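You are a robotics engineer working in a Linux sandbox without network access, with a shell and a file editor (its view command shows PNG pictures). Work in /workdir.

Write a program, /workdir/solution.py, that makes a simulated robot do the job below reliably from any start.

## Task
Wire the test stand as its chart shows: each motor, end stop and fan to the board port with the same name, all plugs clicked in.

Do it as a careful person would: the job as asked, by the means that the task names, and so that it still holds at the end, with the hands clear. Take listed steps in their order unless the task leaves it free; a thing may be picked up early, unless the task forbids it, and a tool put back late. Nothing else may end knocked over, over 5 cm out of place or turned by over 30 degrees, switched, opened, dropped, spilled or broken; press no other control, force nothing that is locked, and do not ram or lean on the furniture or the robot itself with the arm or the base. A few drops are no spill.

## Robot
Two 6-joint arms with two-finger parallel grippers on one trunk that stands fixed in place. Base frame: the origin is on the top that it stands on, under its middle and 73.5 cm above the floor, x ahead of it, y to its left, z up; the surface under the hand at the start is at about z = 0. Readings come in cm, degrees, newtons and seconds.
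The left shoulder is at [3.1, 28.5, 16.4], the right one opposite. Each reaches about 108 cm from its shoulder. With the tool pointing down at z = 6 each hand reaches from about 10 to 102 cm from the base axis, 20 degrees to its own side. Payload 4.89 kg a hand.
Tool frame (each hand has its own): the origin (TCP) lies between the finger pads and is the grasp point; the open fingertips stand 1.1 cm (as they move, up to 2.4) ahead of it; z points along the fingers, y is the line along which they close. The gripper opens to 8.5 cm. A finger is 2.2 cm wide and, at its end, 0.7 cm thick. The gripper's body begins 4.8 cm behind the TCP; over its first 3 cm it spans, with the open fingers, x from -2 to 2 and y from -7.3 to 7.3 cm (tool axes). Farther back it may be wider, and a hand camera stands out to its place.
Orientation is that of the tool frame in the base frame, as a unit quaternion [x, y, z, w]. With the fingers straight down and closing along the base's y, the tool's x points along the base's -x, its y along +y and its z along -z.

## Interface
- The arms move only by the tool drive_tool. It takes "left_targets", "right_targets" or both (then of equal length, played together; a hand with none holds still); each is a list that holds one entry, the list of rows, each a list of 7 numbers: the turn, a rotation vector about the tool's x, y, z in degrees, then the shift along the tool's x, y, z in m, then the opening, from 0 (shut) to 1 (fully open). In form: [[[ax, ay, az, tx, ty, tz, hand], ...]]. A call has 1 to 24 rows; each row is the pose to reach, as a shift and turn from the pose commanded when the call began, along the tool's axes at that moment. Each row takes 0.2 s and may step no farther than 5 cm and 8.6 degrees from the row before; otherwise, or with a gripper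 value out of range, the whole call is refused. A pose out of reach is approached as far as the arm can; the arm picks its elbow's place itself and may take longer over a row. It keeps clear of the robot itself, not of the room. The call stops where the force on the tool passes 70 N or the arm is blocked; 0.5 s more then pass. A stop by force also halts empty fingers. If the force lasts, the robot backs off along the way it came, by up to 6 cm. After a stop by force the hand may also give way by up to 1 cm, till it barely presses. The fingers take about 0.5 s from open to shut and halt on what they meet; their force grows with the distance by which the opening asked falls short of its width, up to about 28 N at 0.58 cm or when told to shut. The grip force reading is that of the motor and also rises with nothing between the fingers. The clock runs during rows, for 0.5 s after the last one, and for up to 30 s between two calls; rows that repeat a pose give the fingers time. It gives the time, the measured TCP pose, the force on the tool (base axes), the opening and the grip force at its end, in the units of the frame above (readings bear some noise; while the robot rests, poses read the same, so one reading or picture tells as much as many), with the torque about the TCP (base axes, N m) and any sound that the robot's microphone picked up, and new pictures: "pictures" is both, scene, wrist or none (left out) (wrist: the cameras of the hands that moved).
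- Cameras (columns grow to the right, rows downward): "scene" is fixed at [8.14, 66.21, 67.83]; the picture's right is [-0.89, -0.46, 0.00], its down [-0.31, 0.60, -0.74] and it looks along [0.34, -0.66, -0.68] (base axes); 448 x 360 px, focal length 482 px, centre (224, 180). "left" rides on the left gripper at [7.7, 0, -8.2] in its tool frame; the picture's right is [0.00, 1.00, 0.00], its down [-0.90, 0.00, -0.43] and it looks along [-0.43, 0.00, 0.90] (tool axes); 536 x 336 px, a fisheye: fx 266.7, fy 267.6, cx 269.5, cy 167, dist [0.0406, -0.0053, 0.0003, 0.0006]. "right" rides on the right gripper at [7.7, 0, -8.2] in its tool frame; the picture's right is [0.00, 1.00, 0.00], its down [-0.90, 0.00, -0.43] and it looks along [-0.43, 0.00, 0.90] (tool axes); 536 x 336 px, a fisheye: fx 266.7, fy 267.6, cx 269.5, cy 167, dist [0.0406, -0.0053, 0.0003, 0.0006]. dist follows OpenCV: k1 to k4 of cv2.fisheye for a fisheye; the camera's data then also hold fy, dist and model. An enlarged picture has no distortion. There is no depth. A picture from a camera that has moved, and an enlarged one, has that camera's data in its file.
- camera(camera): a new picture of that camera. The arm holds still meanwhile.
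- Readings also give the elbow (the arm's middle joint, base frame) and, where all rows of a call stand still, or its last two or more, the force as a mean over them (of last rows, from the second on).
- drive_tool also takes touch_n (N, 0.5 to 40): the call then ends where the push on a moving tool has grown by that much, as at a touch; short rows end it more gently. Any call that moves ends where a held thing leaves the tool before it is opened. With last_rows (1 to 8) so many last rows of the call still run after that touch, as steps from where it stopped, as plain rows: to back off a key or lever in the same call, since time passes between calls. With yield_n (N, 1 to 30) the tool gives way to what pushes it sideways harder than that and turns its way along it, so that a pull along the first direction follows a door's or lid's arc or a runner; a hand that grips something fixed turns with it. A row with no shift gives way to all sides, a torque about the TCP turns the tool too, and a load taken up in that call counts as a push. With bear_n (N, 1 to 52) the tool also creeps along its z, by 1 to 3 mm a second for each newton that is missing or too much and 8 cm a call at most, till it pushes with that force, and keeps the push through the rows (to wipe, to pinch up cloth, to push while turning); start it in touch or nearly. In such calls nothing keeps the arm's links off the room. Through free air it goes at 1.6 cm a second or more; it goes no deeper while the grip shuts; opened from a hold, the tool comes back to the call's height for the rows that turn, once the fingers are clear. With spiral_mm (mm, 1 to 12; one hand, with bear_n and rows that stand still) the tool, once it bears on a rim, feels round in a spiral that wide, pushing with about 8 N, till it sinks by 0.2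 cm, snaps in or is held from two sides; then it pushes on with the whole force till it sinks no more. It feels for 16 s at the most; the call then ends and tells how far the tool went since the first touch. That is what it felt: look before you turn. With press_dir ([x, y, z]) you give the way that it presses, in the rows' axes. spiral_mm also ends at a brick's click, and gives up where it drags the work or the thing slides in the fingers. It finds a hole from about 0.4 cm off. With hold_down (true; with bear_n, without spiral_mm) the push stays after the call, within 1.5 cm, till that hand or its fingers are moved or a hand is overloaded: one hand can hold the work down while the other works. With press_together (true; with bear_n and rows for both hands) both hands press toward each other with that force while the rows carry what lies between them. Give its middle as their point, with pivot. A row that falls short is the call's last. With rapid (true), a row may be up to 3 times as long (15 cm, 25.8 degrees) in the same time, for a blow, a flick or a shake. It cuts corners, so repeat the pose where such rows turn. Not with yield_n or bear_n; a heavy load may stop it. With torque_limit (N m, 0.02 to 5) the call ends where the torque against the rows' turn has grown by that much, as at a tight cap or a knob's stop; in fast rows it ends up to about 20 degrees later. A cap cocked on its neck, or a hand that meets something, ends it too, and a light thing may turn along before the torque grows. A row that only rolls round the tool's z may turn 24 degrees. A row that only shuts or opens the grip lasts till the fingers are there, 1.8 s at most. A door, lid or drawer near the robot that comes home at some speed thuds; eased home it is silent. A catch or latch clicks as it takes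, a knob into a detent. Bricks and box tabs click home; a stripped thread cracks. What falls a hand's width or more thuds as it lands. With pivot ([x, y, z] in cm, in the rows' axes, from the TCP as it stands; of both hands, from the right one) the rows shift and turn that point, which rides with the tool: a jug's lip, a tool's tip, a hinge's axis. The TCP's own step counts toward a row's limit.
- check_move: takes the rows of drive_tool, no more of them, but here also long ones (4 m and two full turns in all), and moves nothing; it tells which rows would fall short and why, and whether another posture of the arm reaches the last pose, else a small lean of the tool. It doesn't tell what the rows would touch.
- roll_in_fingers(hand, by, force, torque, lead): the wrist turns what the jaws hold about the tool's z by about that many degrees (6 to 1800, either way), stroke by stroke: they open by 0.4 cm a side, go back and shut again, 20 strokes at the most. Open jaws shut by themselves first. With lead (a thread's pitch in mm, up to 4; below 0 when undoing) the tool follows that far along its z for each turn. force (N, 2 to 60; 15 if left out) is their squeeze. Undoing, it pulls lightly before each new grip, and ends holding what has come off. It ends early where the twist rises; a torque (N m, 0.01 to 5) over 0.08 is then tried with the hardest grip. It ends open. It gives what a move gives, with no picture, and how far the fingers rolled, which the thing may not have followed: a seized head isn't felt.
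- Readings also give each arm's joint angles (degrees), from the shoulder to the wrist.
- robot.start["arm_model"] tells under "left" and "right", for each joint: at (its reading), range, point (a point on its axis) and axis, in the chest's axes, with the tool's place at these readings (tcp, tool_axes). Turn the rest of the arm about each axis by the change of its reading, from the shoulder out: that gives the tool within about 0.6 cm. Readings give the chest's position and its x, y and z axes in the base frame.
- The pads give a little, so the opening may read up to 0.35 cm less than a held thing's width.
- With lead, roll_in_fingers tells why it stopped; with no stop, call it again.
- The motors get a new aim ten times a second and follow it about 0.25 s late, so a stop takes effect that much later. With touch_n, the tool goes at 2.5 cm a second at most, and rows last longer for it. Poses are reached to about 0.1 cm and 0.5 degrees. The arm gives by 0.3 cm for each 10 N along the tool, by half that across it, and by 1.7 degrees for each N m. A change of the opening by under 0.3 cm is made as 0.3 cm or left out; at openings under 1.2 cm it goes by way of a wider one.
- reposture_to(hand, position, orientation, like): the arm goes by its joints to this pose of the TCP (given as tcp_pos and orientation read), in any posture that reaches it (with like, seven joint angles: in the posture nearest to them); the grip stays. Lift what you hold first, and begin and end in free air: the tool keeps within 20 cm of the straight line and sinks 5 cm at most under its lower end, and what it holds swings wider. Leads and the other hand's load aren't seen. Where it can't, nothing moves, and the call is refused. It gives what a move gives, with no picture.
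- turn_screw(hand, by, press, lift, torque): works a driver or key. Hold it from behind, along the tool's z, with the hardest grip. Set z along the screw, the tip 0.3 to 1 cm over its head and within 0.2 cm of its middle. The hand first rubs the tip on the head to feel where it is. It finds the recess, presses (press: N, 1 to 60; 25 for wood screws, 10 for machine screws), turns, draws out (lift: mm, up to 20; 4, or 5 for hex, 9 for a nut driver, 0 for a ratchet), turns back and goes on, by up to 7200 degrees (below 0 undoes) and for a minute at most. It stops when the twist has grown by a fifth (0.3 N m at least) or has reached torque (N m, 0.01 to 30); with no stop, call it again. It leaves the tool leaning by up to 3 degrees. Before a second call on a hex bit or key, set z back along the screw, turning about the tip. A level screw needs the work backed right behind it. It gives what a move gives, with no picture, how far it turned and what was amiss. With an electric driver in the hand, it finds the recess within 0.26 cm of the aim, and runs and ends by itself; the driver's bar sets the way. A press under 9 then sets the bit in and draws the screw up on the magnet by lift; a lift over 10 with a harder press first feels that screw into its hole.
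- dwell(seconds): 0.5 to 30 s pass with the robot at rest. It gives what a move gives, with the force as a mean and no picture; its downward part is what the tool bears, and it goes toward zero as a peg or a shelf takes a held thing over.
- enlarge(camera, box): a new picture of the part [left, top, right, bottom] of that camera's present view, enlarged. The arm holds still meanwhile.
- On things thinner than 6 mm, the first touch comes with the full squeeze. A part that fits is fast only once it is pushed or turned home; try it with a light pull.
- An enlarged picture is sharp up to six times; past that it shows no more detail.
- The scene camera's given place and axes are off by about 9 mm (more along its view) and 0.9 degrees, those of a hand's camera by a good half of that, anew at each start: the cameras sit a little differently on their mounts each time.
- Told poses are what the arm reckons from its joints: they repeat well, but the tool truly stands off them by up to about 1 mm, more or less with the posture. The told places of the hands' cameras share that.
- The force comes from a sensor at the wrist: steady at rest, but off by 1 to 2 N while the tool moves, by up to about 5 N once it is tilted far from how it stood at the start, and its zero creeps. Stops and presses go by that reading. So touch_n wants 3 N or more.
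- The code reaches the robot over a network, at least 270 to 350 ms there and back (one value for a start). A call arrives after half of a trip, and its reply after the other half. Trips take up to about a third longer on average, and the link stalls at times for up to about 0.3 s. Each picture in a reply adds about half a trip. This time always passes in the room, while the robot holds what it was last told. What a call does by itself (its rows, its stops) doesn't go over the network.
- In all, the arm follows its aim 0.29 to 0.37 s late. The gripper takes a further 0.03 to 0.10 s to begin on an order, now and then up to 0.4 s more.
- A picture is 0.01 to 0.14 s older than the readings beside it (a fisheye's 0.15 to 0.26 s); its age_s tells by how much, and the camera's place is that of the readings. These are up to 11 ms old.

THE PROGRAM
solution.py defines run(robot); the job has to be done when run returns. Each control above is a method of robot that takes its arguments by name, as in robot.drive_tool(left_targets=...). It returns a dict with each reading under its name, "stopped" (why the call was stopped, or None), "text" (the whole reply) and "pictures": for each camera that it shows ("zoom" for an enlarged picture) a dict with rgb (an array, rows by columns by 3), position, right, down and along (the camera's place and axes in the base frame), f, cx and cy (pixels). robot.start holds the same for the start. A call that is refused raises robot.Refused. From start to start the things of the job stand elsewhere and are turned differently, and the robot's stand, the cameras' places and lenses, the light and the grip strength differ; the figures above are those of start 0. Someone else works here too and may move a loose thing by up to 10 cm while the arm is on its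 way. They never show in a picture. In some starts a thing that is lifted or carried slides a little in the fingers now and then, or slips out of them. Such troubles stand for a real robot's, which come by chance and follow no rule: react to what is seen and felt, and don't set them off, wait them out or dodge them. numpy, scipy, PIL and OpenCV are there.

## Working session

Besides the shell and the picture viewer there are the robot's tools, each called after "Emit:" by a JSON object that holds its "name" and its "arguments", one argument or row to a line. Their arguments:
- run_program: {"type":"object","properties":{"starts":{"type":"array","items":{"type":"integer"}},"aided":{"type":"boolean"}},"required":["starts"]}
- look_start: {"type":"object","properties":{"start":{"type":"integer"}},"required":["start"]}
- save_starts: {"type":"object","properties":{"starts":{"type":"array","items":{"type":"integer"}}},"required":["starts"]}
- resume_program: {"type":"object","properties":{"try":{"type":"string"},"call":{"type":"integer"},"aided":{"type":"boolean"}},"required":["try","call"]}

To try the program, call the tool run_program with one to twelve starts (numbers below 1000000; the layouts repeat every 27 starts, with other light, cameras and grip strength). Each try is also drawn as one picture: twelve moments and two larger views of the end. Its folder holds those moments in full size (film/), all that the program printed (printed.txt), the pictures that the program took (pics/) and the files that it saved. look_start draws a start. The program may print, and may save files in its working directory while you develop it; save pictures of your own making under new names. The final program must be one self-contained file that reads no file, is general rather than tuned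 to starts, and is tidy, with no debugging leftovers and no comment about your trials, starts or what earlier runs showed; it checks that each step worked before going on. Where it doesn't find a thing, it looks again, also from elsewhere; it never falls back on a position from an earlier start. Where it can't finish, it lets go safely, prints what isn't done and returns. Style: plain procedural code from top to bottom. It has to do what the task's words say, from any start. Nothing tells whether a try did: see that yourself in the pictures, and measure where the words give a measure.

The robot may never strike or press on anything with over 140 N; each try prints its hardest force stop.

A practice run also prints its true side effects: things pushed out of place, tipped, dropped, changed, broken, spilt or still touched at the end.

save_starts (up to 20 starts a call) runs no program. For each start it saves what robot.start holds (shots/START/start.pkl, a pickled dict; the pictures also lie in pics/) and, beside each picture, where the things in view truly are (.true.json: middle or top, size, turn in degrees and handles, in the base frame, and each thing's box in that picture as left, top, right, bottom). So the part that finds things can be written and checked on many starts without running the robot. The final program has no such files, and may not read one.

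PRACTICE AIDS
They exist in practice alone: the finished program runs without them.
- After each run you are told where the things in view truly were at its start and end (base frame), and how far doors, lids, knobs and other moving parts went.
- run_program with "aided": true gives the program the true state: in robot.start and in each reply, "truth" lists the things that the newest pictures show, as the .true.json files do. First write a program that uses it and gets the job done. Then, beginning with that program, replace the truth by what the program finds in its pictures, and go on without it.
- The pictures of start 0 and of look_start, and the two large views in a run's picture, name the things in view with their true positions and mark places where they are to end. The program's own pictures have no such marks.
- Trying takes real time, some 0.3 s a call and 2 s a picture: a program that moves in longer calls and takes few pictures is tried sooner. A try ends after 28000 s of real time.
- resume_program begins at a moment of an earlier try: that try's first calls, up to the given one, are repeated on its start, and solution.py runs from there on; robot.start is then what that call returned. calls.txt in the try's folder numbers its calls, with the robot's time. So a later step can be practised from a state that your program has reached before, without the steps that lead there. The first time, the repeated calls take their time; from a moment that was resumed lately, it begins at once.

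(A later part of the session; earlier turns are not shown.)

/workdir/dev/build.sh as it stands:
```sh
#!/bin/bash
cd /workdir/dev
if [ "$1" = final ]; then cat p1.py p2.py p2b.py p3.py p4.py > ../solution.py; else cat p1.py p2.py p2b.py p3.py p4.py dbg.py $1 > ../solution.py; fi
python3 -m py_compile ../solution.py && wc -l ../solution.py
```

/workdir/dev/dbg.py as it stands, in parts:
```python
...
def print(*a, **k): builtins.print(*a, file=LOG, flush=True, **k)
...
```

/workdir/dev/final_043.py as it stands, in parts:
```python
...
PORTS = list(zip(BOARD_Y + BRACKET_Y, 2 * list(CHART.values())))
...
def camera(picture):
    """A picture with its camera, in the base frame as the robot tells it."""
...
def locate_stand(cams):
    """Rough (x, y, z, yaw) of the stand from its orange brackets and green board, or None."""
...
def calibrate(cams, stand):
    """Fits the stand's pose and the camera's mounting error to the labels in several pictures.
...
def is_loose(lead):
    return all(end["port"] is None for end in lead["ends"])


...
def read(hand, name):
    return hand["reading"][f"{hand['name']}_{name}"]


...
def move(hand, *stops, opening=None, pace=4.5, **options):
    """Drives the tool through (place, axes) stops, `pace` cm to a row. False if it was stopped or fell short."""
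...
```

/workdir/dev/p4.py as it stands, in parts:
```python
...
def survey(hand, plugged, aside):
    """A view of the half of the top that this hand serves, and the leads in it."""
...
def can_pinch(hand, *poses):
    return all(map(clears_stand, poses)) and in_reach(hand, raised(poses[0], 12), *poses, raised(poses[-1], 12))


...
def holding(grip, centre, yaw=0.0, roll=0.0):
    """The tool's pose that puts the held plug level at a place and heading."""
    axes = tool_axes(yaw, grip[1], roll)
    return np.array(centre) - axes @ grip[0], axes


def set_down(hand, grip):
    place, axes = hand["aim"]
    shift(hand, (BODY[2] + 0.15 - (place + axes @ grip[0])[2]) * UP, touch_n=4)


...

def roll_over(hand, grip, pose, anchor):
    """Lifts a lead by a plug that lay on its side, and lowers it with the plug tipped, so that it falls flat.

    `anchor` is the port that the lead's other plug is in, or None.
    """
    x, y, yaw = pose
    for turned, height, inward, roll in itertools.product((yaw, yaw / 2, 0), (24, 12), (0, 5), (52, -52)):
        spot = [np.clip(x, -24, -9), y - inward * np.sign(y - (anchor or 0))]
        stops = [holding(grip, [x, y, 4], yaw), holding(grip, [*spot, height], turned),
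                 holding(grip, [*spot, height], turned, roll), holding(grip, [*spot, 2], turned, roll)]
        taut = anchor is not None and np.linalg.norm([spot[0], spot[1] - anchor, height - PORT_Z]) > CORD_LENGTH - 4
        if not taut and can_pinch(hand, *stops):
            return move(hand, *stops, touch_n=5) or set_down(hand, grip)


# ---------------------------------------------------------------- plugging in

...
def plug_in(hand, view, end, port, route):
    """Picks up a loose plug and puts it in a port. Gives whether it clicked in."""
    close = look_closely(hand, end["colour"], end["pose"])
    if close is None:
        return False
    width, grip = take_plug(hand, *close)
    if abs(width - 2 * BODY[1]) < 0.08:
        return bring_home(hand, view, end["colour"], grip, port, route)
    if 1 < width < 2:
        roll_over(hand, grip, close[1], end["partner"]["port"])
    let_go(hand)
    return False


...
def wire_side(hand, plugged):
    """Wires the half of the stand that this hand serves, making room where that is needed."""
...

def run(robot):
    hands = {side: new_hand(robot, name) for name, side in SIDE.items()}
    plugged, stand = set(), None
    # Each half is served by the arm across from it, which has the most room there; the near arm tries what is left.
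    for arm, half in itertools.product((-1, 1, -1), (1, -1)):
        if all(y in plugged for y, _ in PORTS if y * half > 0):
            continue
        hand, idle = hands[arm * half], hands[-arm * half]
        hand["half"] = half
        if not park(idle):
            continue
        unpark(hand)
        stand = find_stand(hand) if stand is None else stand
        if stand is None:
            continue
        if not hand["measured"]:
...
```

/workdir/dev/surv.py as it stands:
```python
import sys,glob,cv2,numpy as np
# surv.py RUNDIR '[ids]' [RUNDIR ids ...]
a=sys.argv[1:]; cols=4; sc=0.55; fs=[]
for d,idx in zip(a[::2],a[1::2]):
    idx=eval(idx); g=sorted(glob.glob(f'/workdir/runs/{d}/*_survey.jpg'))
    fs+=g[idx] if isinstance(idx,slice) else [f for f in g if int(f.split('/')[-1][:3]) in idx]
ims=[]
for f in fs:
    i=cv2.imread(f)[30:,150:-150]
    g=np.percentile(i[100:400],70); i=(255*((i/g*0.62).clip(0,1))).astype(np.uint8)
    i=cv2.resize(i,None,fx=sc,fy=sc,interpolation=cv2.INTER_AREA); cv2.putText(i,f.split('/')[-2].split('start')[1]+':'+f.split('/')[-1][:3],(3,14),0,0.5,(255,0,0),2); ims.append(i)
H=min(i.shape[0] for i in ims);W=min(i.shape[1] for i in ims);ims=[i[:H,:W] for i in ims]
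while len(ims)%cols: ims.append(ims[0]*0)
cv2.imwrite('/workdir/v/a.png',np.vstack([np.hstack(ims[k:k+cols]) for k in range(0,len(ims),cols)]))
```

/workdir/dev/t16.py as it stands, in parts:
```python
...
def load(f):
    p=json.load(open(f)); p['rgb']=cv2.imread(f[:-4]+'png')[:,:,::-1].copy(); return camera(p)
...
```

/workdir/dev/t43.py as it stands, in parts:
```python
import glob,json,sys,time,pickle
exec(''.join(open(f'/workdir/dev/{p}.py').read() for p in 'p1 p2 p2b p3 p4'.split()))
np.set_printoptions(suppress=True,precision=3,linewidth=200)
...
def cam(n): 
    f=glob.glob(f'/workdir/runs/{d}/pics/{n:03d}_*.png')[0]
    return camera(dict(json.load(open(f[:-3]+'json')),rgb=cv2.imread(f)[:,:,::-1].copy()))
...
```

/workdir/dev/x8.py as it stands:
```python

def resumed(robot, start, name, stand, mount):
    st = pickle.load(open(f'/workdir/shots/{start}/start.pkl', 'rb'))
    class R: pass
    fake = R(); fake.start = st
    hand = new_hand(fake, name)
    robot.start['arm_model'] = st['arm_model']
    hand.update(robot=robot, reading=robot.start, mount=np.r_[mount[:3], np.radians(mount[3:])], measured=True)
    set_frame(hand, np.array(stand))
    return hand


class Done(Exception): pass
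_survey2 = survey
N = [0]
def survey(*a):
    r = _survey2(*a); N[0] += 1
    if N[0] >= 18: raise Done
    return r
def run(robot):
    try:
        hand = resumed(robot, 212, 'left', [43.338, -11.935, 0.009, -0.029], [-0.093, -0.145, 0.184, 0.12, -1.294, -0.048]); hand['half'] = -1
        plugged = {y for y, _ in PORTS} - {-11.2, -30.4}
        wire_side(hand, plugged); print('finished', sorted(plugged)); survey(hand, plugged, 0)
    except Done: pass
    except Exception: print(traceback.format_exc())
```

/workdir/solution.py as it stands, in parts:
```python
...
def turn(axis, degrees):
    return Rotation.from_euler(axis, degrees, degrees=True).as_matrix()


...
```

View /workdir/v/a.png

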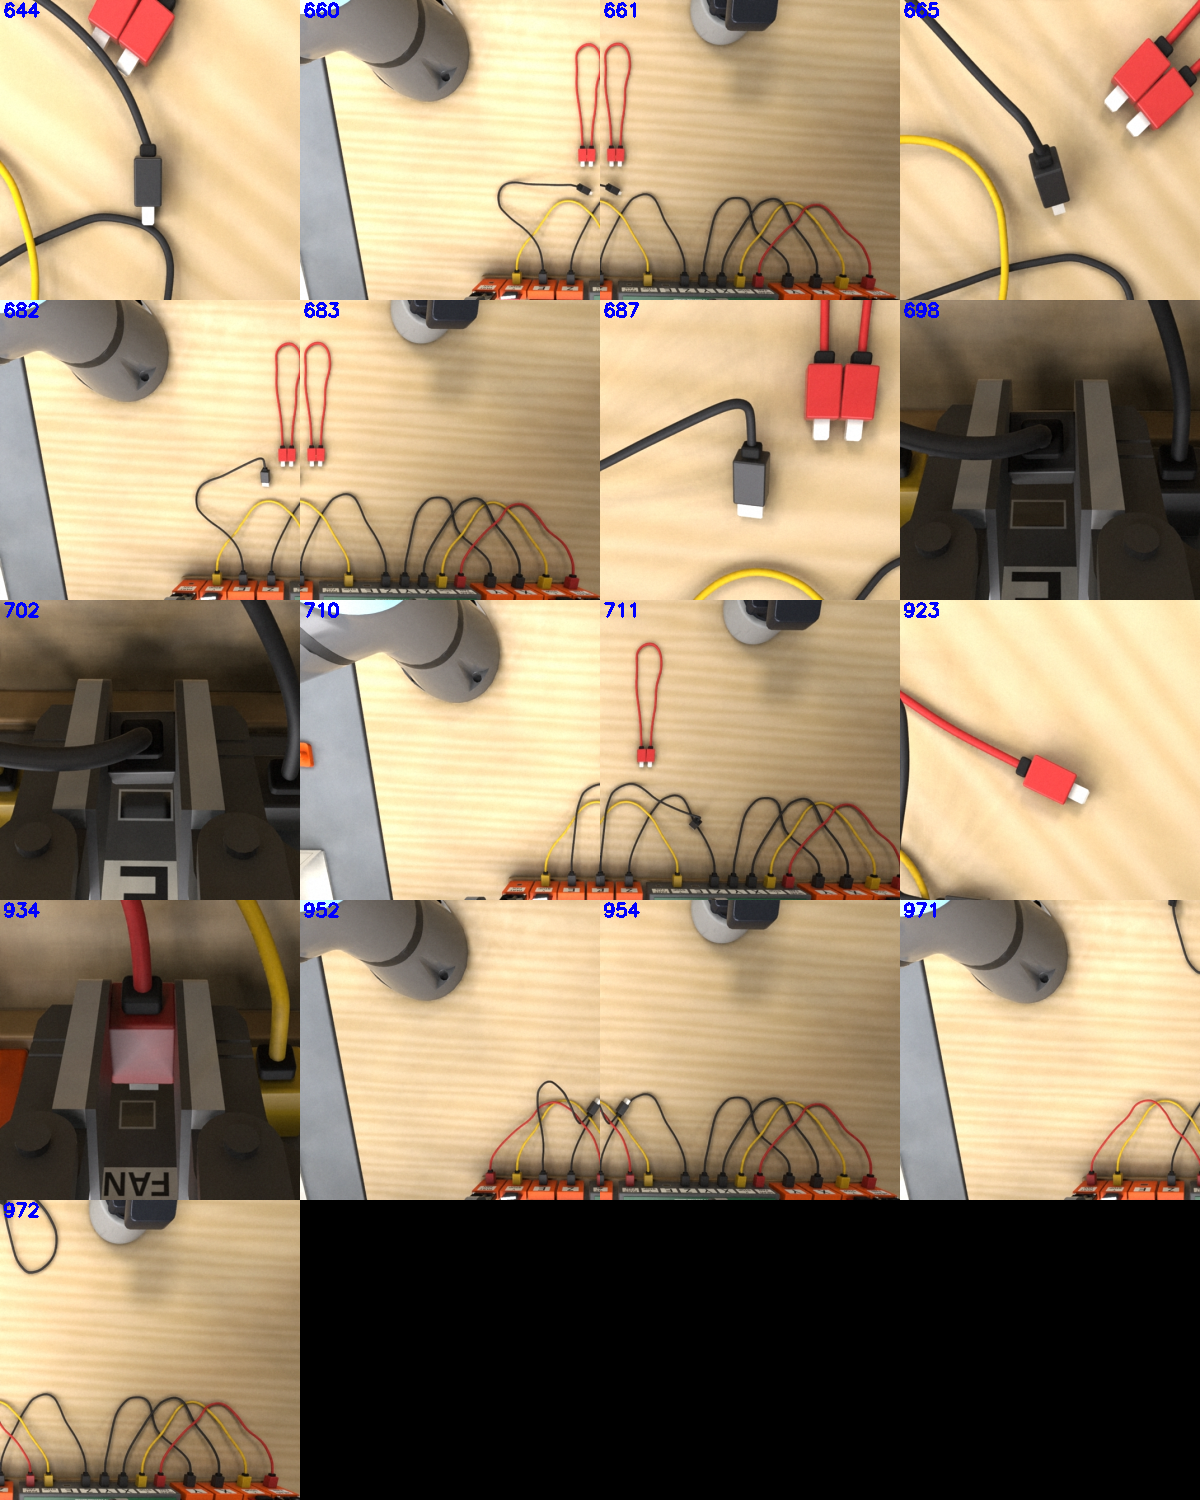

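```bash
cd /workdir
for p in p1 p2 p2b p3 p4; do cp dev/$p.py dev/${p}_043.py; done
python - <<'EOF'
import glob,json
exec(''.join(open(f'/workdir/dev/{p}.py').read() for p in 'p1 p2 p2b p3 p4'.split()))
d='043_start231'
def cam(n): 
    f=glob.glob(f'/workdir/runs/{d}/pics/{n:03d}_*.png')[0]
    return camera(dict(json.load(open(f[:-3]+'json')),rgb=cv2.imread(f)[:,:,::-1].copy()))
fs=sorted(glob.glob(f'/workdir/runs/{d}/pics/*.png'),key=lambda f:int(f.split('/')[-1].split('_')[0]))
no=[int(f.split('/')[-1].split('_')[0]) for f in fs if 'zoom' in f]
rough=[int(f.split('/')[-1].split('_')[0]) for f in fs if 'right' in f][1:3]
st=locate_stand([cam(n) for n in rough]); r=calibrate([cam(n) for n in no[:5]],st); print(r)
k=next(k for k in range(10,len(no)) if no[k+4]-no[k]<=11 and min(np.diff(no[k:k+5]))>=2); print(no[k:k+5])
r=calibrate([cam(n) for n in no[k:k+5]],r[0]); print(r)
stand,mount=r[0].round(3).tolist(),np.r_[r[1][:3],np.degrees(r[1][3:])].round(3).tolist()
s=open('/workdir/dev/x8.py').read().split('def run')[0].replace('>= 18','>= 6')
s+=f'''def run(robot):
    try:
        hand = resumed(robot, 231, 'left', {stand}, {mount}); hand['half'] = -1
        plugged = {{y for y, _ in PORTS}} - {{-11.2, -30.4, -4.8}}
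        wire_side(hand, plugged); print('finished', sorted(plugged)); survey(hand, plugged, 0)
    except Done: pass
    except Exception: print(traceback.format_exc())
'''
open('/workdir/dev/x10.py','w').write(s)
p='/workdir/dev/p4.py'; s=open(p).read()
a=s.index('def roll_over'); b=s.index('# ---------------------------------------------------------------- plugging in')
new='''def roll_over(hand, grip, pose, loose):
    """Lifts a plug that lay on its side and lowers it tipped, so that it falls flat.

    A loose lead is lifted high, so that its other plug turns along; one that is plugged in would be kinked by that.
    """
    x, y, yaw = pose
    for turned, height, inward, roll in itertools.product((yaw, yaw / 2, 0), (24, 12) if loose else (4,), (0, 5 * loose), (52, -52)):
        spot = [np.clip(x, -24, -9), y - inward * np.sign(y)]
        stops = [holding(grip, [x, y, 4], yaw), holding(grip, [*spot, height], turned),
                 holding(grip, [*spot, height], turned, roll), holding(grip, [*spot, 2], turned, roll)]
        if can_pinch(hand, *stops):
            return move(hand, *stops, touch_n=5) or set_down(hand, grip)


'''
s=s[:a]+new+s[b:]
s=s.replace('roll_over(hand, grip, close[1], end["partner"]["port"])','roll_over(hand, grip, close[1], is_loose(end["lead"]))')
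open(p,'w').write(s)
EOF
dev/build.sh x10.py; sed -n 584,588p runs/043_start231/calls.txt
```

```text
(array([ 4.33719571e+01, -2.03185546e+00, -1.98912000e-02, -4.11880021e-02]), array([ 0.13681893, -0.36324577,  0.13443722,  0.00209336,  0.00453424,
        0.00947316]), np.float64(0.9616438356164384))
[426, 428, 430, 432, 434]
(array([ 4.33062394e+01, -1.86280309e+00, -2.38521720e-02,  2.97125744e-01]), array([ 0.44064453, -0.49389937, -0.16779679, -0.00217724, -0.01021653,
       -0.01234197]), np.float64(0.9586206896551724))
1627 ../solution.py
584 1166.4 s drive_tool
585 1166.7 s enlarge
586 1167.2 s enlarge
587 1169.9 s check_move
588 1170.2 s check_move
```

Emit:
{"name": "save_starts", "arguments": {
  "starts": [231]
}}

```text
shots/231: start.pkl, pics/000_scene.true.json, pics/000_right.true.json, pics/000_left.true.json
```

Emit:
{"name": "resume_program", "arguments": {
  "try": "043_start231",
  "call": 586
}}

```text
start 231: the program ran to its end; ended at 1417 s after 137 calls; force stops 0; side effects: none; picture: runs/045_start231/film.png
truly, at the start (base frame, cm): red fan lead middle [19.8, 10.7, 0.2]; red lead plug middle [29.5, 10.4, 0.6], turned -100.0 degrees; red lead plug middle [28.6, 7.3, 0.6], turned -102.0 degrees; yellow end stop lead middle [29.6, -27.0, 0.4]; yellow lead plug middle [38.0, -22.2, 0.6], turned -72.0 degrees; yellow lead plug middle [38.9, -25.7, 0.6], turned -69.0 degrees; black motor lead middle [29.4, 5.3, 0.2]; black lead plug middle [39.0, 7.8, 0.6], turned -108.0 degrees; black lead plug middle [37.8, 4.2, 0.6], turned -108.0 degrees; black motor lead middle [24.9, 26.3, 0.2]; black lead plug middle [34.4, 27.1, 0.6], turned -96.0 degrees; black lead plug middle [34.0, 23.3, 0.6], turned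 -96.0 degrees; black motor lead middle [29.5, -5.5, 0.2]; black lead plug middle [38.8, -8.0, 0.6], turned -116.0 degrees; black lead plug middle [37.1, -11.4, 0.6], turned -116.0 degrees; black motor lead middle [25.3, -32.5, 0.3]
truly, at the end (base frame, cm): red fan lead middle [34.5, 18.8, 1.8]; red lead plug middle [42.6, 28.4, 3.0], turned -89.0 degrees; red lead plug middle [42.6, 9.2, 3.0], turned -90.0 degrees; yellow end stop lead middle [34.4, -18.8, 1.4]; yellow lead plug middle [42.6, -10.0, 3.0], turned -89.0 degrees; yellow lead plug middle [42.6, -27.8, 3.0], turned -91.0 degrees; black motor lead middle [34.2, 5.8, 1.4]; black lead plug middle [42.5, 14.4, 3.0], turned -89.0 degrees; black lead plug middle [42.6, -0.4, 3.0], turned -90.0 degrees; black motor lead middle [34.1, 10.9, 1.6]; black lead plug middle [42.6, 19.2, 3.0], turned -90.0 degrees; black lead plug middle [42.6, 2.8, 3.0], turned -90.0 degrees; black motor lead middle [34.0, -11.1, 1.4]; black lead plug middle [42.6, -3.6, 3.0], turned -89.0 degrees; black lead plug middle [42.6, -18.4, 3.0], turned -91.0 degrees; black motor lead middle [34.1, -15.1, 1.6]
```

```bash
cd /workdir; cp dev/final_043.py solution.py; cat runs/045_start231/log.txt | cut -c1-200; python dev/surv.py 045_start231 'slice(0,20)'
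```

```text
#1 t=1169 b [-17 -10 34] -21.2 | r [-22 -13 -2] [-22 -15 1]?
   job -4.8 0.0:[-17 -10 34]>-4.8
  PLUG black [-17 -10 34] -4.8
   pinch 1.22 z2.65
   ROLL True [-17.03 -11.71   3.25] [ 33.78  52.27 165.54]
   FAILED
#3 t=1202 b [-19 -9 102] -21.2 | r [-22 -13 -2] [-22 -15 2]
   job -4.8 0.0:[-19 -9 102]>-4.8
  PLUG black [-19 -9 102] -4.8
   pinch 1.41 z2.68
   held 5 0.00,0.18,-0.07 p2 q0.79
   port 0.11,0.06 q0.91
   push clicked -0.11:1 0.08:1 0.27:4 0.38:8 0.52:13 0.74:12 1.01:12!snap 1.01:-1 [ 1.19 -2.11 -4.5 ]
#6 t=1259 r [-22 -15 2] [-22 -13 -2]
   job -11.2 2.0:[-22 -15 2]>-30.4
   plan r [-22 -15 2] c2k8
   plan r [-22 -13 -2] c2k8
  DRAG [-27 -15 7] [-32 -18 7]
   stop: stopped in row 2 (left hand): the force on the tool changed by as much as was asked; the c [-27.45 -15.15   2.46] [-0.6 -0.2  0.5] 1.52
   pinch 0.27 z2.46
#7 t=1292 r [-25 -14 0] [-26 -18 5]
   job -11.2 0.0:[-26 -18 5]>-30.4
  PLUG red [-26 -18 5] -30.4
   pinch 1.41 z2.75
   held 9 0.06,0.18,0.03 p2 q0.82
   port 0.07,-0.01 q0.95
   push clicked -0.07:2 0.08:4 0.20:8 0.33:11 0.61:11 0.78:11!snap 0.79:2 [-1.62 -4.49 -2.  ]
#10 t=1354 r -30.4 [-22 -15 112]
   job -11.2 0.0:[-22 -15 112]>-11.2
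  PLUG red [-22 -15 112] -11.2
   pinch 1.41 z2.73
   held 12 0.00,0.18,-0.10 p1 q0.82
   port 0.08,0.04 q0.89
   push clicked -0.03:1 0.20:2 0.36:5 0.41:9 0.56:13 0.67:17 1.01:13!snap 1.01:2 [-2.1   0.41 -4.9 ]
finished [-30.4, -25.8, -21.2, -16.4, -11.2, -8.0, -4.8, -1.6, 1.6, 4.8, 8.0, 11.2, 16.4, 21.2, 25.8, 30.4]
#13 t=1416 
```

View /workdir/v/a.png

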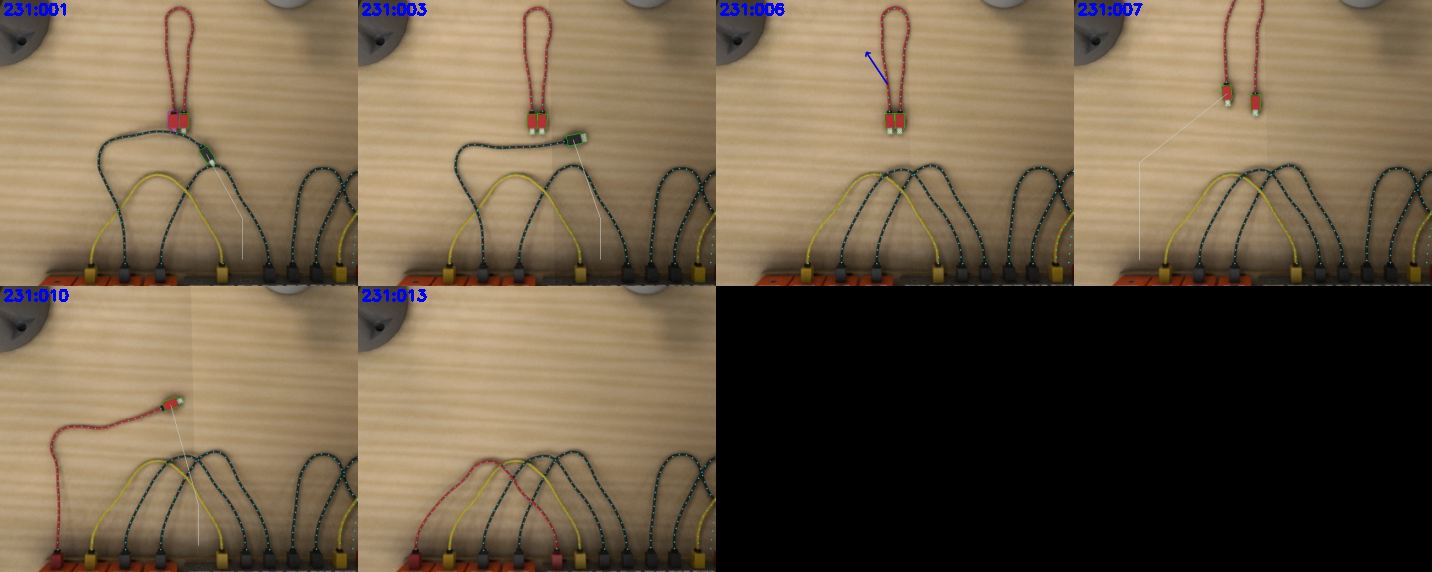

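```bash
cd /workdir; cp dev/p4_043.py dev/p4.py; python - <<'EOF'
p='/workdir/dev/p4.py'; s=open(p).read()
old='''    """Lifts a lead by a plug that lay on its side, and lowers it with the plug tipped, so that it falls flat.

    `anchor` is the port that the lead's other plug is in, or None.
    """
    x, y, yaw = pose
    for turned, height, inward, roll in itertools.product((yaw, yaw / 2, 0), (24, 12), (0, 5), (52, -52)):
'''
new='''    """Lifts a plug that lay on its side and lowers it tipped, so that it falls flat.

    `anchor` is the port that the lead's other plug is in. Without one the lead is lifted high, so that both plugs turn.
    """
    x, y, yaw = pose
    heights = (24, 12) if anchor is None else (4,)
    for turned, height, inward, roll in itertools.product((yaw, yaw / 2, 0), heights, (0, 5), (52, -52)):
'''
assert s.count(old)==1; s=s.replace(old,new); open(p,'w').write(s)
EOF
dev/build.sh final; cp solution.py dev/final_046.py; diff dev/final_043.py solution.py; grep -n "open(\|pickle\|imwrite\|truth" solution.py
```

```text
1477 ../solution.py
812c812
<     """Lifts a lead by a plug that lay on its side, and lowers it with the plug tipped, so that it falls flat.
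---
>     """Lifts a plug that lay on its side and lowers it tipped, so that it falls flat.
814c814
<     `anchor` is the port that the lead's other plug is in, or None.
---
>     `anchor` is the port that the lead's other plug is in. Without one the lead is lifted high, so that both plugs turn.
817c817,818
<     for turned, height, inward, roll in itertools.product((yaw, yaw / 2, 0), (24, 12), (0, 5), (52, -52)):
---
>     heights = (24, 12) if anchor is None else (4,)
>     for turned, height, inward, roll in itertools.product((yaw, yaw / 2, 0), heights, (0, 5), (52, -52)):
```

Emit:
{"name": "run_program", "arguments": {
  "starts": [258,216,219,220,221,223,224,226,227,230,235,238]
}}

```text
start 258: the program ran to its end; ended at 1453 s after 740 calls; force stops 0; side effects: none; picture: runs/046_start258/film.png
truly, at the start (base frame, cm): red fan lead middle [19.8, 10.7, 0.2]; red lead plug middle [29.5, 10.4, 0.6], turned -100.0 degrees; red lead plug middle [28.6, 7.3, 0.6], turned -102.0 degrees; yellow end stop lead middle [29.6, -27.0, 0.4]; yellow lead plug middle [38.0, -22.2, 0.6], turned -72.0 degrees; yellow lead plug middle [38.9, -25.7, 0.6], turned -69.0 degrees; black motor lead middle [29.4, 5.3, 0.2]; black lead plug middle [39.0, 7.8, 0.6], turned -108.0 degrees; black lead plug middle [37.8, 4.2, 0.6], turned -108.0 degrees; black motor lead middle [24.9, 26.3, 0.2]; black lead plug middle [34.4, 27.1, 0.6], turned -96.0 degrees; black lead plug middle [34.0, 23.3, 0.6], turned -96.0 degrees; black motor lead middle [29.5, -5.5, 0.2]; black lead plug middle [38.8, -8.0, 0.6], turned -116.0 degrees; black lead plug middle [37.1, -11.4, 0.6], turned -116.0 degrees; black motor lead middle [25.3, -32.5, 0.3]
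truly, at the end (base frame, cm): red fan lead middle [34.6, 18.8, 1.8]; red lead plug middle [42.6, 28.4, 3.0], turned -90.0 degrees; red lead plug middle [42.6, 9.2, 3.0], turned -90.0 degrees; yellow end stop lead middle [34.4, -18.9, 1.4]; yellow lead plug middle [42.6, -10.0, 3.0], turned -89.0 degrees; yellow lead plug middle [42.6, -27.8, 3.0], turned -91.0 degrees; black motor lead middle [34.3, 5.9, 1.5]; black lead plug middle [42.6, 14.4, 3.0], turned -89.0 degrees; black lead plug middle [42.6, -0.4, 3.1], turned -91.0 degrees; black motor lead middle [34.1, 11.0, 1.6]; black lead plug middle [42.6, 19.2, 3.0], turned -89.0 degrees; black lead plug middle [42.6, 2.8, 3.0], turned -92.0 degrees; black motor lead middle [34.0, -11.1, 1.4]; black lead plug middle [42.6, -3.6, 3.0], turned -89.0 degrees; black lead plug middle [42.6, -18.4, 3.0], turned -91.0 degrees; black motor lead middle [34.2, -15.1, 1.5]
All leads are wired and clicked in.

start 216: the program ran to its end; ended at 1521 s after 795 calls; force stops 0; side effects: none; picture: runs/046_start216/film.png
truly, at the start (base frame, cm): red fan lead middle [21.6, 14.7, 0.4]; red lead plug middle [30.6, 10.9, 0.6], turned -123.0 degrees; red lead plug middle [28.2, 8.0, 0.6], turned -124.0 degrees; yellow end stop lead middle [22.9, -19.2, 0.2]; yellow lead plug middle [32.8, -19.9, 0.6], turned -99.0 degrees; yellow lead plug middle [31.2, -23.0, 0.6], turned -101.0 degrees; black motor lead middle [25.6, 2.9, 0.2]; black lead plug middle [35.1, 4.3, 0.6], turned -93.0 degrees; black lead plug middle [34.9, 0.5, 0.6], turned -93.0 degrees; black motor lead middle [17.9, 25.9, 0.2]; black lead plug middle [27.4, 27.6, 0.6], turned -91.0 degrees; black lead plug middle [27.3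, 23.8, 0.6], turned -91.0 degrees; black motor lead middle [29.6, -13.3, 0.4]; black lead plug middle [38.6, -11.1, 0.6], turned -84.0 degrees; black lead plug middle [39.0, -14.9, 0.6], turned -84.0 degrees; black motor lead middle [23.1, -27.8, 0.2]
truly, at the end (base frame, cm): red fan lead middle [38.9, 19.9, 2.8]; red lead plug middle [42.6, 9.2, 3.0], turned 89.0 degrees; red lead plug middle [42.6, 28.4, 3.0], turned 90.0 degrees; yellow end stop lead middle [34.4, -18.8, 1.6]; yellow lead plug middle [42.6, -10.0, 3.0], turned -90.0 degrees; yellow lead plug middle [42.6, -27.8, 3.0], turned -90.0 degrees; black motor lead middle [33.9, 7.0, 1.4]; black lead plug middle [42.6, 14.4, 3.0], turned -88.0 degrees; black lead plug middle [42.6, -0.4, 3.0], turned -91.0 degrees; black motor lead middle [34.1, 10.9, 1.7]; black lead plug middle [42.6, 19.2, 3.0], turned -89.0 degrees; black lead plug middle [42.6, 2.8, 3.0], turned -91.0 degrees; black motor lead middle [34.0, -10.7, 1.5]; black lead plug middle [42.6, -3.6, 3.0], turned -90.0 degrees; black lead plug middle [42.6, -18.4, 3.0], turned -90.0 degrees; black motor lead middle [34.1, -15.0, 1.6]
All leads are wired and clicked in.

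start 219: the program ran to its end; ended at 1622 s after 854 calls; force stops 0; side effects: none; picture: runs/046_start219/film.png
truly, at the start (base frame, cm): red fan lead middle [16.8, 5.4, 0.2]; red lead plug middle [26.4, 6.7, 0.6], turned -94.0 degrees; red lead plug middle [26.1, 2.9, 0.6], turned -94.0 degrees; yellow end stop lead middle [21.7, -30.6, 0.3]; yellow lead plug middle [29.6, -24.9, 0.6], turned -66.0 degrees; yellow lead plug middle [31.0, -28.5, 0.6], turned -64.0 degrees; black motor lead middle [25.7, 0.6, 0.2]; black lead plug middle [33.4, 6.7, 0.6], turned -91.0 degrees; black lead plug middle [33.3, 2.9, 0.6], turned -91.0 degrees; black motor lead middle [19.5, 25.4, 0.2]; black lead plug middle [28.5, 21.8, 0.6], turned -123.0 degrees; black lead plug middle [26.4, 18.6, 0.6], turned -123.0 degrees; black motor lead middle [16.1, -9.4, 0.2]; black lead plug middle [25.5, -7.5, 0.6], turned -90.0 degrees; black lead plug middle [25.5, -11.3, 0.6], turned -90.0 degrees; black motor lead middle [23.3, -36.8, 0.3]
truly, at the end (base frame, cm): red fan lead middle [29.5, 13.9, 1.8]; red lead plug middle [37.6, 23.4, 3.0], turned -90.0 degrees; red lead plug middle [37.5, 4.2, 3.0], turned -90.0 degrees; yellow end stop lead middle [29.4, -23.8, 1.5]; yellow lead plug middle [37.6, -15.0, 3.0], turned -89.0 degrees; yellow lead plug middle [37.6, -32.8, 3.0], turned -90.0 degrees; black motor lead middle [29.5, 0.6, 1.5]; black lead plug middle [37.6, 9.4, 3.0], turned -89.0 degrees; black lead plug middle [37.5, -5.3, 3.0], turned -94.0 degrees; black motor lead middle [29.1, 6.0, 1.6]; black lead plug middle [37.6, 14.2, 3.0], turned -90.0 degrees; black lead plug middle [37.6, -2.2, 3.0], turned -91.0 degrees; black motor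 lead middle [28.9, -16.1, 1.4]; black lead plug middle [37.6, -8.6, 3.0], turned -88.0 degrees; black lead plug middle [37.5, -23.4, 3.0], turned -92.0 degrees; black motor lead middle [29.1, -20.0, 1.6]
All leads are wired and clicked in.

start 220: the program ran to its end; ended at 1404 s after 734 calls; force stops 0; side effects: none; picture: runs/046_start220/film.png
truly, at the start (base frame, cm): red fan lead middle [19.0, 17.3, 0.2]; red lead plug middle [28.5, 15.7, 0.6], turned -111.0 degrees; red lead plug middle [27.1, 12.1, 0.6], turned -111.0 degrees; yellow end stop lead middle [28.4, -22.8, 0.4]; yellow lead plug middle [37.0, -18.3, 0.6], turned -73.0 degrees; yellow lead plug middle [37.7, -21.7, 0.6], turned -72.0 degrees; black motor lead middle [27.1, 9.3, 0.2]; black lead plug middle [36.6, 11.8, 0.6], turned -95.0 degrees; black lead plug middle [36.2, 8.0, 0.6], turned -95.0 degrees; black motor lead middle [22.7, 27.7, 0.2]; black lead plug middle [30.9, 32.7, 0.6], turned -70.0 degrees; black lead plug middle [32.2, 29.1, 0.6], turned -70.0 degrees; black motor lead middle [27.7, -2.1, 0.2]; black lead plug middle [36.6, 1.6, 0.6], turned -79.0 degrees; black lead plug middle [37.3, -2.2, 0.6], turned -79.0 degrees; black motor lead middle [27.4, -25.6, 0.3]
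truly, at the end (base frame, cm): red fan lead middle [34.5, 23.8, 1.7]; red lead plug middle [42.6, 33.4, 3.0], turned -90.0 degrees; red lead plug middle [42.6, 14.2, 3.0], turned -90.0 degrees; yellow end stop lead middle [34.5, -14.1, 1.2]; yellow lead plug middle [42.6, -5.0, 3.0], turned -90.0 degrees; yellow lead plug middle [42.6, -22.8, 3.0], turned -90.0 degrees; black motor lead middle [34.0, 11.5, 1.5]; black lead plug middle [42.6, 19.4, 3.0], turned -89.0 degrees; black lead plug middle [42.6, 4.6, 3.0], turned -90.0 degrees; black motor lead middle [34.1, 16.0, 1.6]; black lead plug middle [42.6, 24.2, 3.0], turned -90.0 degrees; black lead plug middle [42.6, 7.8, 3.0], turned -91.0 degrees; black motor lead middle [34.0, -6.1, 1.4]; black lead plug middle [42.6, 1.4, 3.0], turned -89.0 degrees; black lead plug middle [42.6, -13.4, 3.0], turned -92.0 degrees; black motor lead middle [34.1, -10.0, 1.7]
All leads are wired and clicked in.

start 221: the program ran to its end; ended at 1375 s after 744 calls; force stops 0; side effects: none; picture: runs/046_start221/film.png
truly, at the start (base frame, cm): red fan lead middle [20.3, 12.7, 0.2]; red lead plug middle [29.6, 10.5, 0.6], turned -115.0 degrees; red lead plug middle [28.0, 7.1, 0.6], turned -115.0 degrees; yellow end stop lead middle [27.3, -23.7, 0.2]; yellow lead plug middle [36.0, -20.3, 0.6], turned -73.0 degrees; yellow lead plug middle [37.1, -23.9, 0.6], turned -73.0 degrees; black motor lead middle [28.6, 0.3, 0.2]; black lead plug middle [37.8, 3.0, 0.6], turned -85.0 degrees; black lead plug middle [38.1, -0.7, 0.6], turned -85.0 degrees; black motor lead middle [25.3, 28.1, 0.2]; black lead plug middle [34.6, 30.5, 0.6], turned -86.0 degrees; black lead plug middle [34.8, 26.7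, 0.6], turned -86.0 degrees; black motor lead middle [26.1, -13.5, 0.3]; black lead plug middle [34.8, -9.2, 0.6], turned -76.0 degrees; black lead plug middle [35.6, -13.0, 0.6], turned -76.0 degrees; black motor lead middle [20.6, -29.5, 0.2]
truly, at the end (base frame, cm): red fan lead middle [34.5, 18.8, 1.8]; red lead plug middle [42.6, 28.4, 3.0], turned -89.0 degrees; red lead plug middle [42.6, 9.2, 3.0], turned -90.0 degrees; yellow end stop lead middle [34.4, -18.5, 1.6]; yellow lead plug middle [42.6, -10.0, 3.0], turned -89.0 degrees; yellow lead plug middle [42.6, -27.8, 3.0], turned -91.0 degrees; black motor lead middle [33.9, 7.0, 1.5]; black lead plug middle [42.6, 14.4, 3.0], turned -89.0 degrees; black lead plug middle [42.6, -0.4, 3.0], turned -91.0 degrees; black motor lead middle [34.1, 11.0, 1.6]; black lead plug middle [42.6, 19.2, 3.0], turned -90.0 degrees; black lead plug middle [42.6, 2.8, 3.0], turned -91.0 degrees; black motor lead middle [34.0, -11.1, 1.5]; black lead plug middle [42.6, -3.6, 3.0], turned -89.0 degrees; black lead plug middle [42.6, -18.4, 3.0], turned -90.0 degrees; black motor lead middle [34.1, -15.0, 1.6]
All leads are wired and clicked in.

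start 223: the program ran to its end; ended at 1363 s after 703 calls; force stops 0; side effects: none; picture: runs/046_start223/film.png
truly, at the start (base frame, cm): red fan lead middle [24.5, 12.8, 0.2]; red lead plug middle [32.8, 17.4, 0.6], turned -72.0 degrees; red lead plug middle [34.2, 13.9, 0.6], turned -72.0 degrees; yellow end stop lead middle [21.9, -16.0, 0.2]; yellow lead plug middle [31.5, -15.0, 0.6], turned -96.0 degrees; yellow lead plug middle [31.1, -18.8, 0.6], turned -96.0 degrees; black motor lead middle [17.8, 9.7, 0.4]; black lead plug middle [27.5, 9.6, 0.6], turned -101.0 degrees; black lead plug middle [26.5, 5.9, 0.6], turned -101.0 degrees; black motor lead middle [20.8, 31.0, 0.2]; black lead plug middle [28.9, 36.2, 0.6], turned -69.0 degrees; black lead plug middle [30.3, 32.7, 0.6], turned -69.0 degrees; black motor lead middle [19.5, -4.5, 0.2]; black lead plug middle [26.8, 1.8, 0.6], turned -61.0 degrees; black lead plug middle [28.7, -1.5, 0.6], turned -61.0 degrees; black motor lead middle [17.3, -24.8, 0.2]
truly, at the end (base frame, cm): red fan lead middle [29.5, 23.8, 1.8]; red lead plug middle [37.6, 33.4, 3.0], turned -90.0 degrees; red lead plug middle [37.6, 14.2, 3.0], turned -90.0 degrees; yellow end stop lead middle [29.3, -13.9, 1.6]; yellow lead plug middle [37.6, -5.0, 3.0], turned -89.0 degrees; yellow lead plug middle [37.6, -22.8, 3.0], turned -91.0 degrees; black motor lead middle [28.9, 11.9, 1.5]; black lead plug middle [37.6, 19.4, 3.0], turned -89.0 degrees; black lead plug middle [37.6, 4.6, 3.0], turned -91.0 degrees; black motor lead middle [29.1, 15.9, 1.7]; black lead plug middle [37.6, 24.2, 3.0], turned -90.0 degrees; black lead plug middle [37.6, 7.8, 3.0], turned -91.0 degrees; black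 motor lead middle [28.9, -6.2, 1.5]; black lead plug middle [37.5, 1.4, 3.0], turned -89.0 degrees; black lead plug middle [37.6, -13.4, 3.0], turned -91.0 degrees; black motor lead middle [29.1, -10.0, 1.6]
All leads are wired and clicked in.

start 224: the program ran to its end; ended at 1374 s after 734 calls; force stops 0; side effects: none; picture: runs/046_start224/film.png
truly, at the start (base frame, cm): red fan lead middle [22.6, 5.7, 0.4]; red lead plug middle [29.9, 11.4, 0.6], turned -63.0 degrees; red lead plug middle [31.0, 10.2, 0.6], turned -52.0 degrees; yellow end stop lead middle [22.5, -20.5, 0.2]; yellow lead plug middle [32.1, -21.5, 0.6], turned -107.0 degrees; yellow lead plug middle [30.9, -25.1, 0.6], turned -107.0 degrees; black motor lead middle [29.1, 4.4, 0.2]; black lead plug middle [38.0, 8.1, 0.6], turned -78.0 degrees; black lead plug middle [38.6, 4.4, 0.6], turned -78.0 degrees; black motor lead middle [24.6, 31.3, 0.2]; black lead plug middle [34.2, 32.0, 0.6], turned -97.0 degrees; black lead plug middle [33.7, 28.2, 0.6], turned -97.0 degrees; black motor lead middle [27.5, -9.4, 0.2]; black lead plug middle [36.2, -5.5, 0.6], turned -75.0 degrees; black lead plug middle [37.2, -9.2, 0.6], turned -76.0 degrees; black motor lead middle [28.8, -37.8, 0.2]
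truly, at the end (base frame, cm): red fan lead middle [34.5, 18.9, 1.8]; red lead plug middle [42.6, 28.4, 3.0], turned -90.0 degrees; red lead plug middle [42.5, 9.2, 3.0], turned -91.0 degrees; yellow end stop lead middle [34.4, -18.8, 1.6]; yellow lead plug middle [42.6, -10.0, 3.0], turned -90.0 degrees; yellow lead plug middle [42.6, -27.8, 3.0], turned -91.0 degrees; black motor lead middle [33.9, 7.0, 1.5]; black lead plug middle [42.6, 14.4, 3.0], turned -89.0 degrees; black lead plug middle [42.6, -0.4, 3.0], turned -91.0 degrees; black motor lead middle [34.1, 10.9, 1.7]; black lead plug middle [42.6, 19.2, 3.0], turned -89.0 degrees; black lead plug middle [42.6, 2.8, 3.0], turned -91.0 degrees; black motor lead middle [34.0, -11.1, 1.5]; black lead plug middle [42.6, -3.6, 3.0], turned -90.0 degrees; black lead plug middle [42.6, -18.4, 3.0], turned -90.0 degrees; black motor lead middle [34.1, -15.2, 1.6]
All leads are wired and clicked in.

start 226: the program ran to its end; ended at 1231 s after 644 calls; force stops 0; side effects: none; picture: runs/046_start226/film.png
truly, at the start (base frame, cm): red fan lead middle [27.9, 10.0, 0.2]; red lead plug middle [37.4, 11.5, 0.6], turned -91.0 degrees; red lead plug middle [37.3, 7.7, 0.6], turned -91.0 degrees; yellow end stop lead middle [21.7, -23.9, 0.2]; yellow lead plug middle [31.0, -21.4, 0.6], turned -87.0 degrees; yellow lead plug middle [31.2, -25.2, 0.6], turned -87.0 degrees; black motor lead middle [22.3, 5.8, 0.2]; black lead plug middle [32.0, 5.9, 0.6], turned -101.0 degrees; black lead plug middle [31.2, 2.2, 0.6], turned -101.0 degrees; black motor lead middle [25.1, 24.8, 0.2]; black lead plug middle [33.2, 29.9, 0.6], turned -70.0 degrees; black lead plug middle [34.6,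 26.3, 0.6], turned -70.0 degrees; black motor lead middle [28.1, -10.7, 0.2]; black lead plug middle [36.2, -10.8, 0.6], turned -75.0 degrees; black lead plug middle [37.2, -14.5, 0.6], turned -75.0 degrees; black motor lead middle [21.3, -32.7, 0.2]
truly, at the end (base frame, cm): red fan lead middle [34.5, 18.8, 1.8]; red lead plug middle [42.6, 28.4, 3.0], turned -90.0 degrees; red lead plug middle [42.6, 9.2, 3.0], turned -90.0 degrees; yellow end stop lead middle [34.4, -18.8, 1.5]; yellow lead plug middle [42.6, -10.0, 3.0], turned -89.0 degrees; yellow lead plug middle [42.6, -27.8, 3.0], turned -90.0 degrees; black motor lead middle [33.9, 7.0, 1.4]; black lead plug middle [42.6, 14.4, 3.0], turned -89.0 degrees; black lead plug middle [42.6, -0.4, 3.0], turned -90.0 degrees; black motor lead middle [34.1, 10.9, 1.6]; black lead plug middle [42.6, 19.2, 3.0], turned -89.0 degrees; black lead plug middle [42.6, 2.8, 3.0], turned -91.0 degrees; black motor lead middle [34.5, -9.6, 1.5]; black lead plug middle [42.6, -3.6, 3.0], turned -89.0 degrees; black lead plug middle [42.6, -18.4, 3.0], turned -90.0 degrees; black motor lead middle [34.1, -15.0, 1.6]
All leads are wired and clicked in.

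start 227: the program ran to its end; ended at 1806 s after 935 calls; force stops 0; side effects: none; picture: runs/046_start227/film.png
truly, at the start (base frame, cm): red fan lead middle [21.1, 12.6, 0.2]; red lead plug middle [30.3, 9.7, 0.6], turned -120.0 degrees; red lead plug middle [28.4, 6.4, 0.6], turned -121.0 degrees; yellow end stop lead middle [28.4, -15.2, 0.2]; yellow lead plug middle [37.8, -17.3, 0.6], turned -114.0 degrees; yellow lead plug middle [36.2, -20.7, 0.6], turned -114.0 degrees; black motor lead middle [28.5, 2.5, 0.2]; black lead plug middle [37.0, 7.0, 0.6], turned -73.0 degrees; black lead plug middle [38.1, 3.3, 0.6], turned -73.0 degrees; black motor lead middle [25.5, 26.1, 0.2]; black lead plug middle [32.8, 32.3, 0.6], turned -60.0 degrees; black lead plug middle [34.7, 29.0, 0.6], turned -60.0 degrees; black motor lead middle [28.9, -9.4, 0.2]; black lead plug middle [36.6, -8.6, 0.6], turned -65.0 degrees; black lead plug middle [38.2, -12.1, 0.6], turned -65.0 degrees; black motor lead middle [19.6, -26.7, 0.2]
truly, at the end (base frame, cm): red fan lead middle [34.4, 18.8, 1.8]; red lead plug middle [42.5, 28.4, 3.0], turned -90.0 degrees; red lead plug middle [42.5, 9.2, 3.0], turned -90.0 degrees; yellow end stop lead middle [34.6, -18.1, 1.4]; yellow lead plug middle [42.5, -10.0, 3.0], turned -89.0 degrees; yellow lead plug middle [42.7, -27.8, 3.0], turned -91.0 degrees; black motor lead middle [33.9, 7.0, 1.5]; black lead plug middle [42.6, 14.4, 3.0], turned -89.0 degrees; black lead plug middle [42.6, -0.3, 3.0], turned -92.0 degrees; black motor lead middle [34.1, 10.9, 1.7]; black lead plug middle [42.5, 19.2, 3.0], turned -89.0 degrees; black lead plug middle [42.6, 2.8, 3.0], turned -91.0 degrees; black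 motor lead middle [35.3, -10.2, 1.5]; black lead plug middle [42.5, -18.3, 3.0], turned -91.0 degrees; black lead plug middle [42.6, -3.6, 3.0], turned -90.0 degrees; black motor lead middle [34.1, -14.9, 1.5]
All leads are wired and clicked in.

start 230: the program ran to its end; ended at 1308 s after 710 calls; force stops 0; side effects: none; picture: runs/046_start230/film.png
truly, at the start (base frame, cm): red fan lead middle [18.6, 9.8, 0.2]; red lead plug middle [27.9, 9.0, 0.6], turned -105.0 degrees; red lead plug middle [27.7, 6.3, 0.6], turned -104.0 degrees; yellow end stop lead middle [29.3, -22.2, 0.2]; yellow lead plug middle [36.4, -15.7, 0.6], turned -59.0 degrees; yellow lead plug middle [38.4, -18.9, 0.6], turned -59.0 degrees; black motor lead middle [27.0, 3.7, 0.2]; black lead plug middle [36.8, 4.0, 0.6], turned -107.0 degrees; black lead plug middle [35.7, 0.3, 0.6], turned -107.0 degrees; black motor lead middle [21.7, 27.6, 0.2]; black lead plug middle [31.2, 28.2, 0.6], turned -98.0 degrees; black lead plug middle [30.7, 24.4, 0.6], turned -98.0 degrees; black motor lead middle [27.8, -11.2, 0.2]; black lead plug middle [36.9, -7.3, 0.6], turned -76.0 degrees; black lead plug middle [37.1, -11.0, 0.6], turned -75.0 degrees; black motor lead middle [23.3, -33.2, 0.2]
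truly, at the end (base frame, cm): red fan lead middle [34.5, 18.8, 1.8]; red lead plug middle [42.6, 28.4, 3.0], turned -90.0 degrees; red lead plug middle [42.6, 9.2, 3.0], turned -90.0 degrees; yellow end stop lead middle [34.4, -18.8, 1.6]; yellow lead plug middle [42.6, -10.0, 3.0], turned -89.0 degrees; yellow lead plug middle [42.6, -27.8, 3.0], turned -90.0 degrees; black motor lead middle [34.0, 6.5, 1.4]; black lead plug middle [42.6, 14.4, 3.0], turned -89.0 degrees; black lead plug middle [42.6, -0.4, 3.0], turned -90.0 degrees; black motor lead middle [34.1, 10.9, 1.6]; black lead plug middle [42.5, 19.2, 3.0], turned -89.0 degrees; black lead plug middle [42.6, 2.8, 3.0], turned -91.0 degrees; black motor lead middle [33.9, -11.1, 1.5]; black lead plug middle [42.6, -3.6, 3.0], turned -89.0 degrees; black lead plug middle [42.6, -18.4, 3.0], turned -91.0 degrees; black motor lead middle [34.1, -15.0, 1.6]
All leads are wired and clicked in.

start 235: the program ran to its end; ended at 1332 s after 691 calls; force stops 0; side effects: none; picture: runs/046_start235/film.png
truly, at the start (base frame, cm): red fan lead middle [20.8, 6.3, 0.2]; red lead plug middle [30.4, 6.0, 0.6], turned -103.0 degrees; red lead plug middle [29.5, 2.3, 0.6], turned -103.0 degrees; yellow end stop lead middle [20.4, -28.1, 0.2]; yellow lead plug middle [29.5, -25.1, 0.6], turned -83.0 degrees; yellow lead plug middle [30.0, -28.9, 0.6], turned -83.0 degrees; black motor lead middle [29.2, -3.1, 0.2]; black lead plug middle [38.7, -1.5, 0.6], turned -91.0 degrees; black lead plug middle [38.6, -5.3, 0.6], turned -91.0 degrees; black motor lead middle [26.9, 28.8, 0.2]; black lead plug middle [36.1, 26.1, 0.6], turned -118.0 degrees; black lead plug middle [34.3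, 22.7, 0.6], turned -118.0 degrees; black motor lead middle [29.7, -13.2, 0.2]; black lead plug middle [38.6, -9.5, 0.6], turned -79.0 degrees; black lead plug middle [39.3, -13.2, 0.6], turned -79.0 degrees; black motor lead middle [30.4, -40.7, 0.2]
truly, at the end (base frame, cm): red fan lead middle [34.5, 13.9, 1.9]; red lead plug middle [42.6, 23.4, 3.0], turned -90.0 degrees; red lead plug middle [42.6, 4.2, 3.0], turned -91.0 degrees; yellow end stop lead middle [34.5, -24.7, 1.7]; yellow lead plug middle [42.6, -15.0, 3.0], turned -89.0 degrees; yellow lead plug middle [42.6, -32.8, 3.0], turned -90.0 degrees; black motor lead middle [33.9, 2.0, 1.5]; black lead plug middle [42.6, 9.4, 3.0], turned -89.0 degrees; black lead plug middle [42.6, -5.4, 3.0], turned -90.0 degrees; black motor lead middle [34.1, 6.0, 1.7]; black lead plug middle [42.6, 14.2, 3.1], turned -90.0 degrees; black lead plug middle [42.5, -2.1, 3.0], turned -91.0 degrees; black motor lead middle [33.9, -15.9, 1.5]; black lead plug middle [42.6, -8.6, 3.0], turned -89.0 degrees; black lead plug middle [42.6, -23.3, 3.0], turned -94.0 degrees; black motor lead middle [34.2, -20.0, 1.6]
All leads are wired and clicked in.

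start 238: the program ran to its end; ended at 1358 s after 726 calls; force stops 0; side effects: none; picture: runs/046_start238/film.png
truly, at the start (base frame, cm): red fan lead middle [26.5, -3.5, 0.2]; red lead plug middle [34.8, 1.4, 0.6], turned -70.0 degrees; red lead plug middle [36.1, -2.1, 0.6], turned -70.0 degrees; yellow end stop lead middle [21.7, -30.6, 0.4]; yellow lead plug middle [31.1, -32.2, 0.6], turned -108.0 degrees; yellow lead plug middle [30.3, -34.0, 0.6], turned -102.0 degrees; black motor lead middle [29.7, -9.3, 0.2]; black lead plug middle [38.8, -6.2, 0.6], turned -83.0 degrees; black lead plug middle [39.3, -10.0, 0.6], turned -83.0 degrees; black motor lead middle [15.9, 15.1, 0.2]; black lead plug middle [25.2, 17.7, 0.6], turned -86.0 degrees; black lead plug middle [25.5, 13.9, 0.6], turned -86.0 degrees; black motor lead middle [20.5, -16.9, 0.2]; black lead plug middle [29.5, -13.7, 0.6], turned -82.0 degrees; black lead plug middle [30.0, -17.5, 0.6], turned -82.0 degrees; black motor lead middle [24.6, -45.9, 0.2]
truly, at the end (base frame, cm): red fan lead middle [34.5, 8.8, 1.8]; red lead plug middle [42.5, 18.4, 3.0], turned -90.0 degrees; red lead plug middle [42.6, -0.8, 3.0], turned -91.0 degrees; yellow end stop lead middle [34.4, -28.8, 1.6]; yellow lead plug middle [42.7, -20.0, 3.0], turned -90.0 degrees; yellow lead plug middle [42.7, -37.8, 3.0], turned -91.0 degrees; black motor lead middle [33.9, -3.0, 1.5]; black lead plug middle [42.6, 4.4, 3.0], turned -89.0 degrees; black lead plug middle [42.6, -10.3, 3.0], turned -91.0 degrees; black motor lead middle [34.1, 0.9, 1.6]; black lead plug middle [42.6, 9.2, 3.0], turned -90.0 degrees; black lead plug middle [42.6, -7.2, 3.0], turned -91.0 degrees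; black motor lead middle [34.0, -21.0, 1.5]; black lead plug middle [42.7, -13.6, 3.0], turned -90.0 degrees; black lead plug middle [42.6, -28.4, 3.0], turned -91.0 degrees; black motor lead middle [34.1, -25.2, 1.6]
All leads are wired and clicked in.
```

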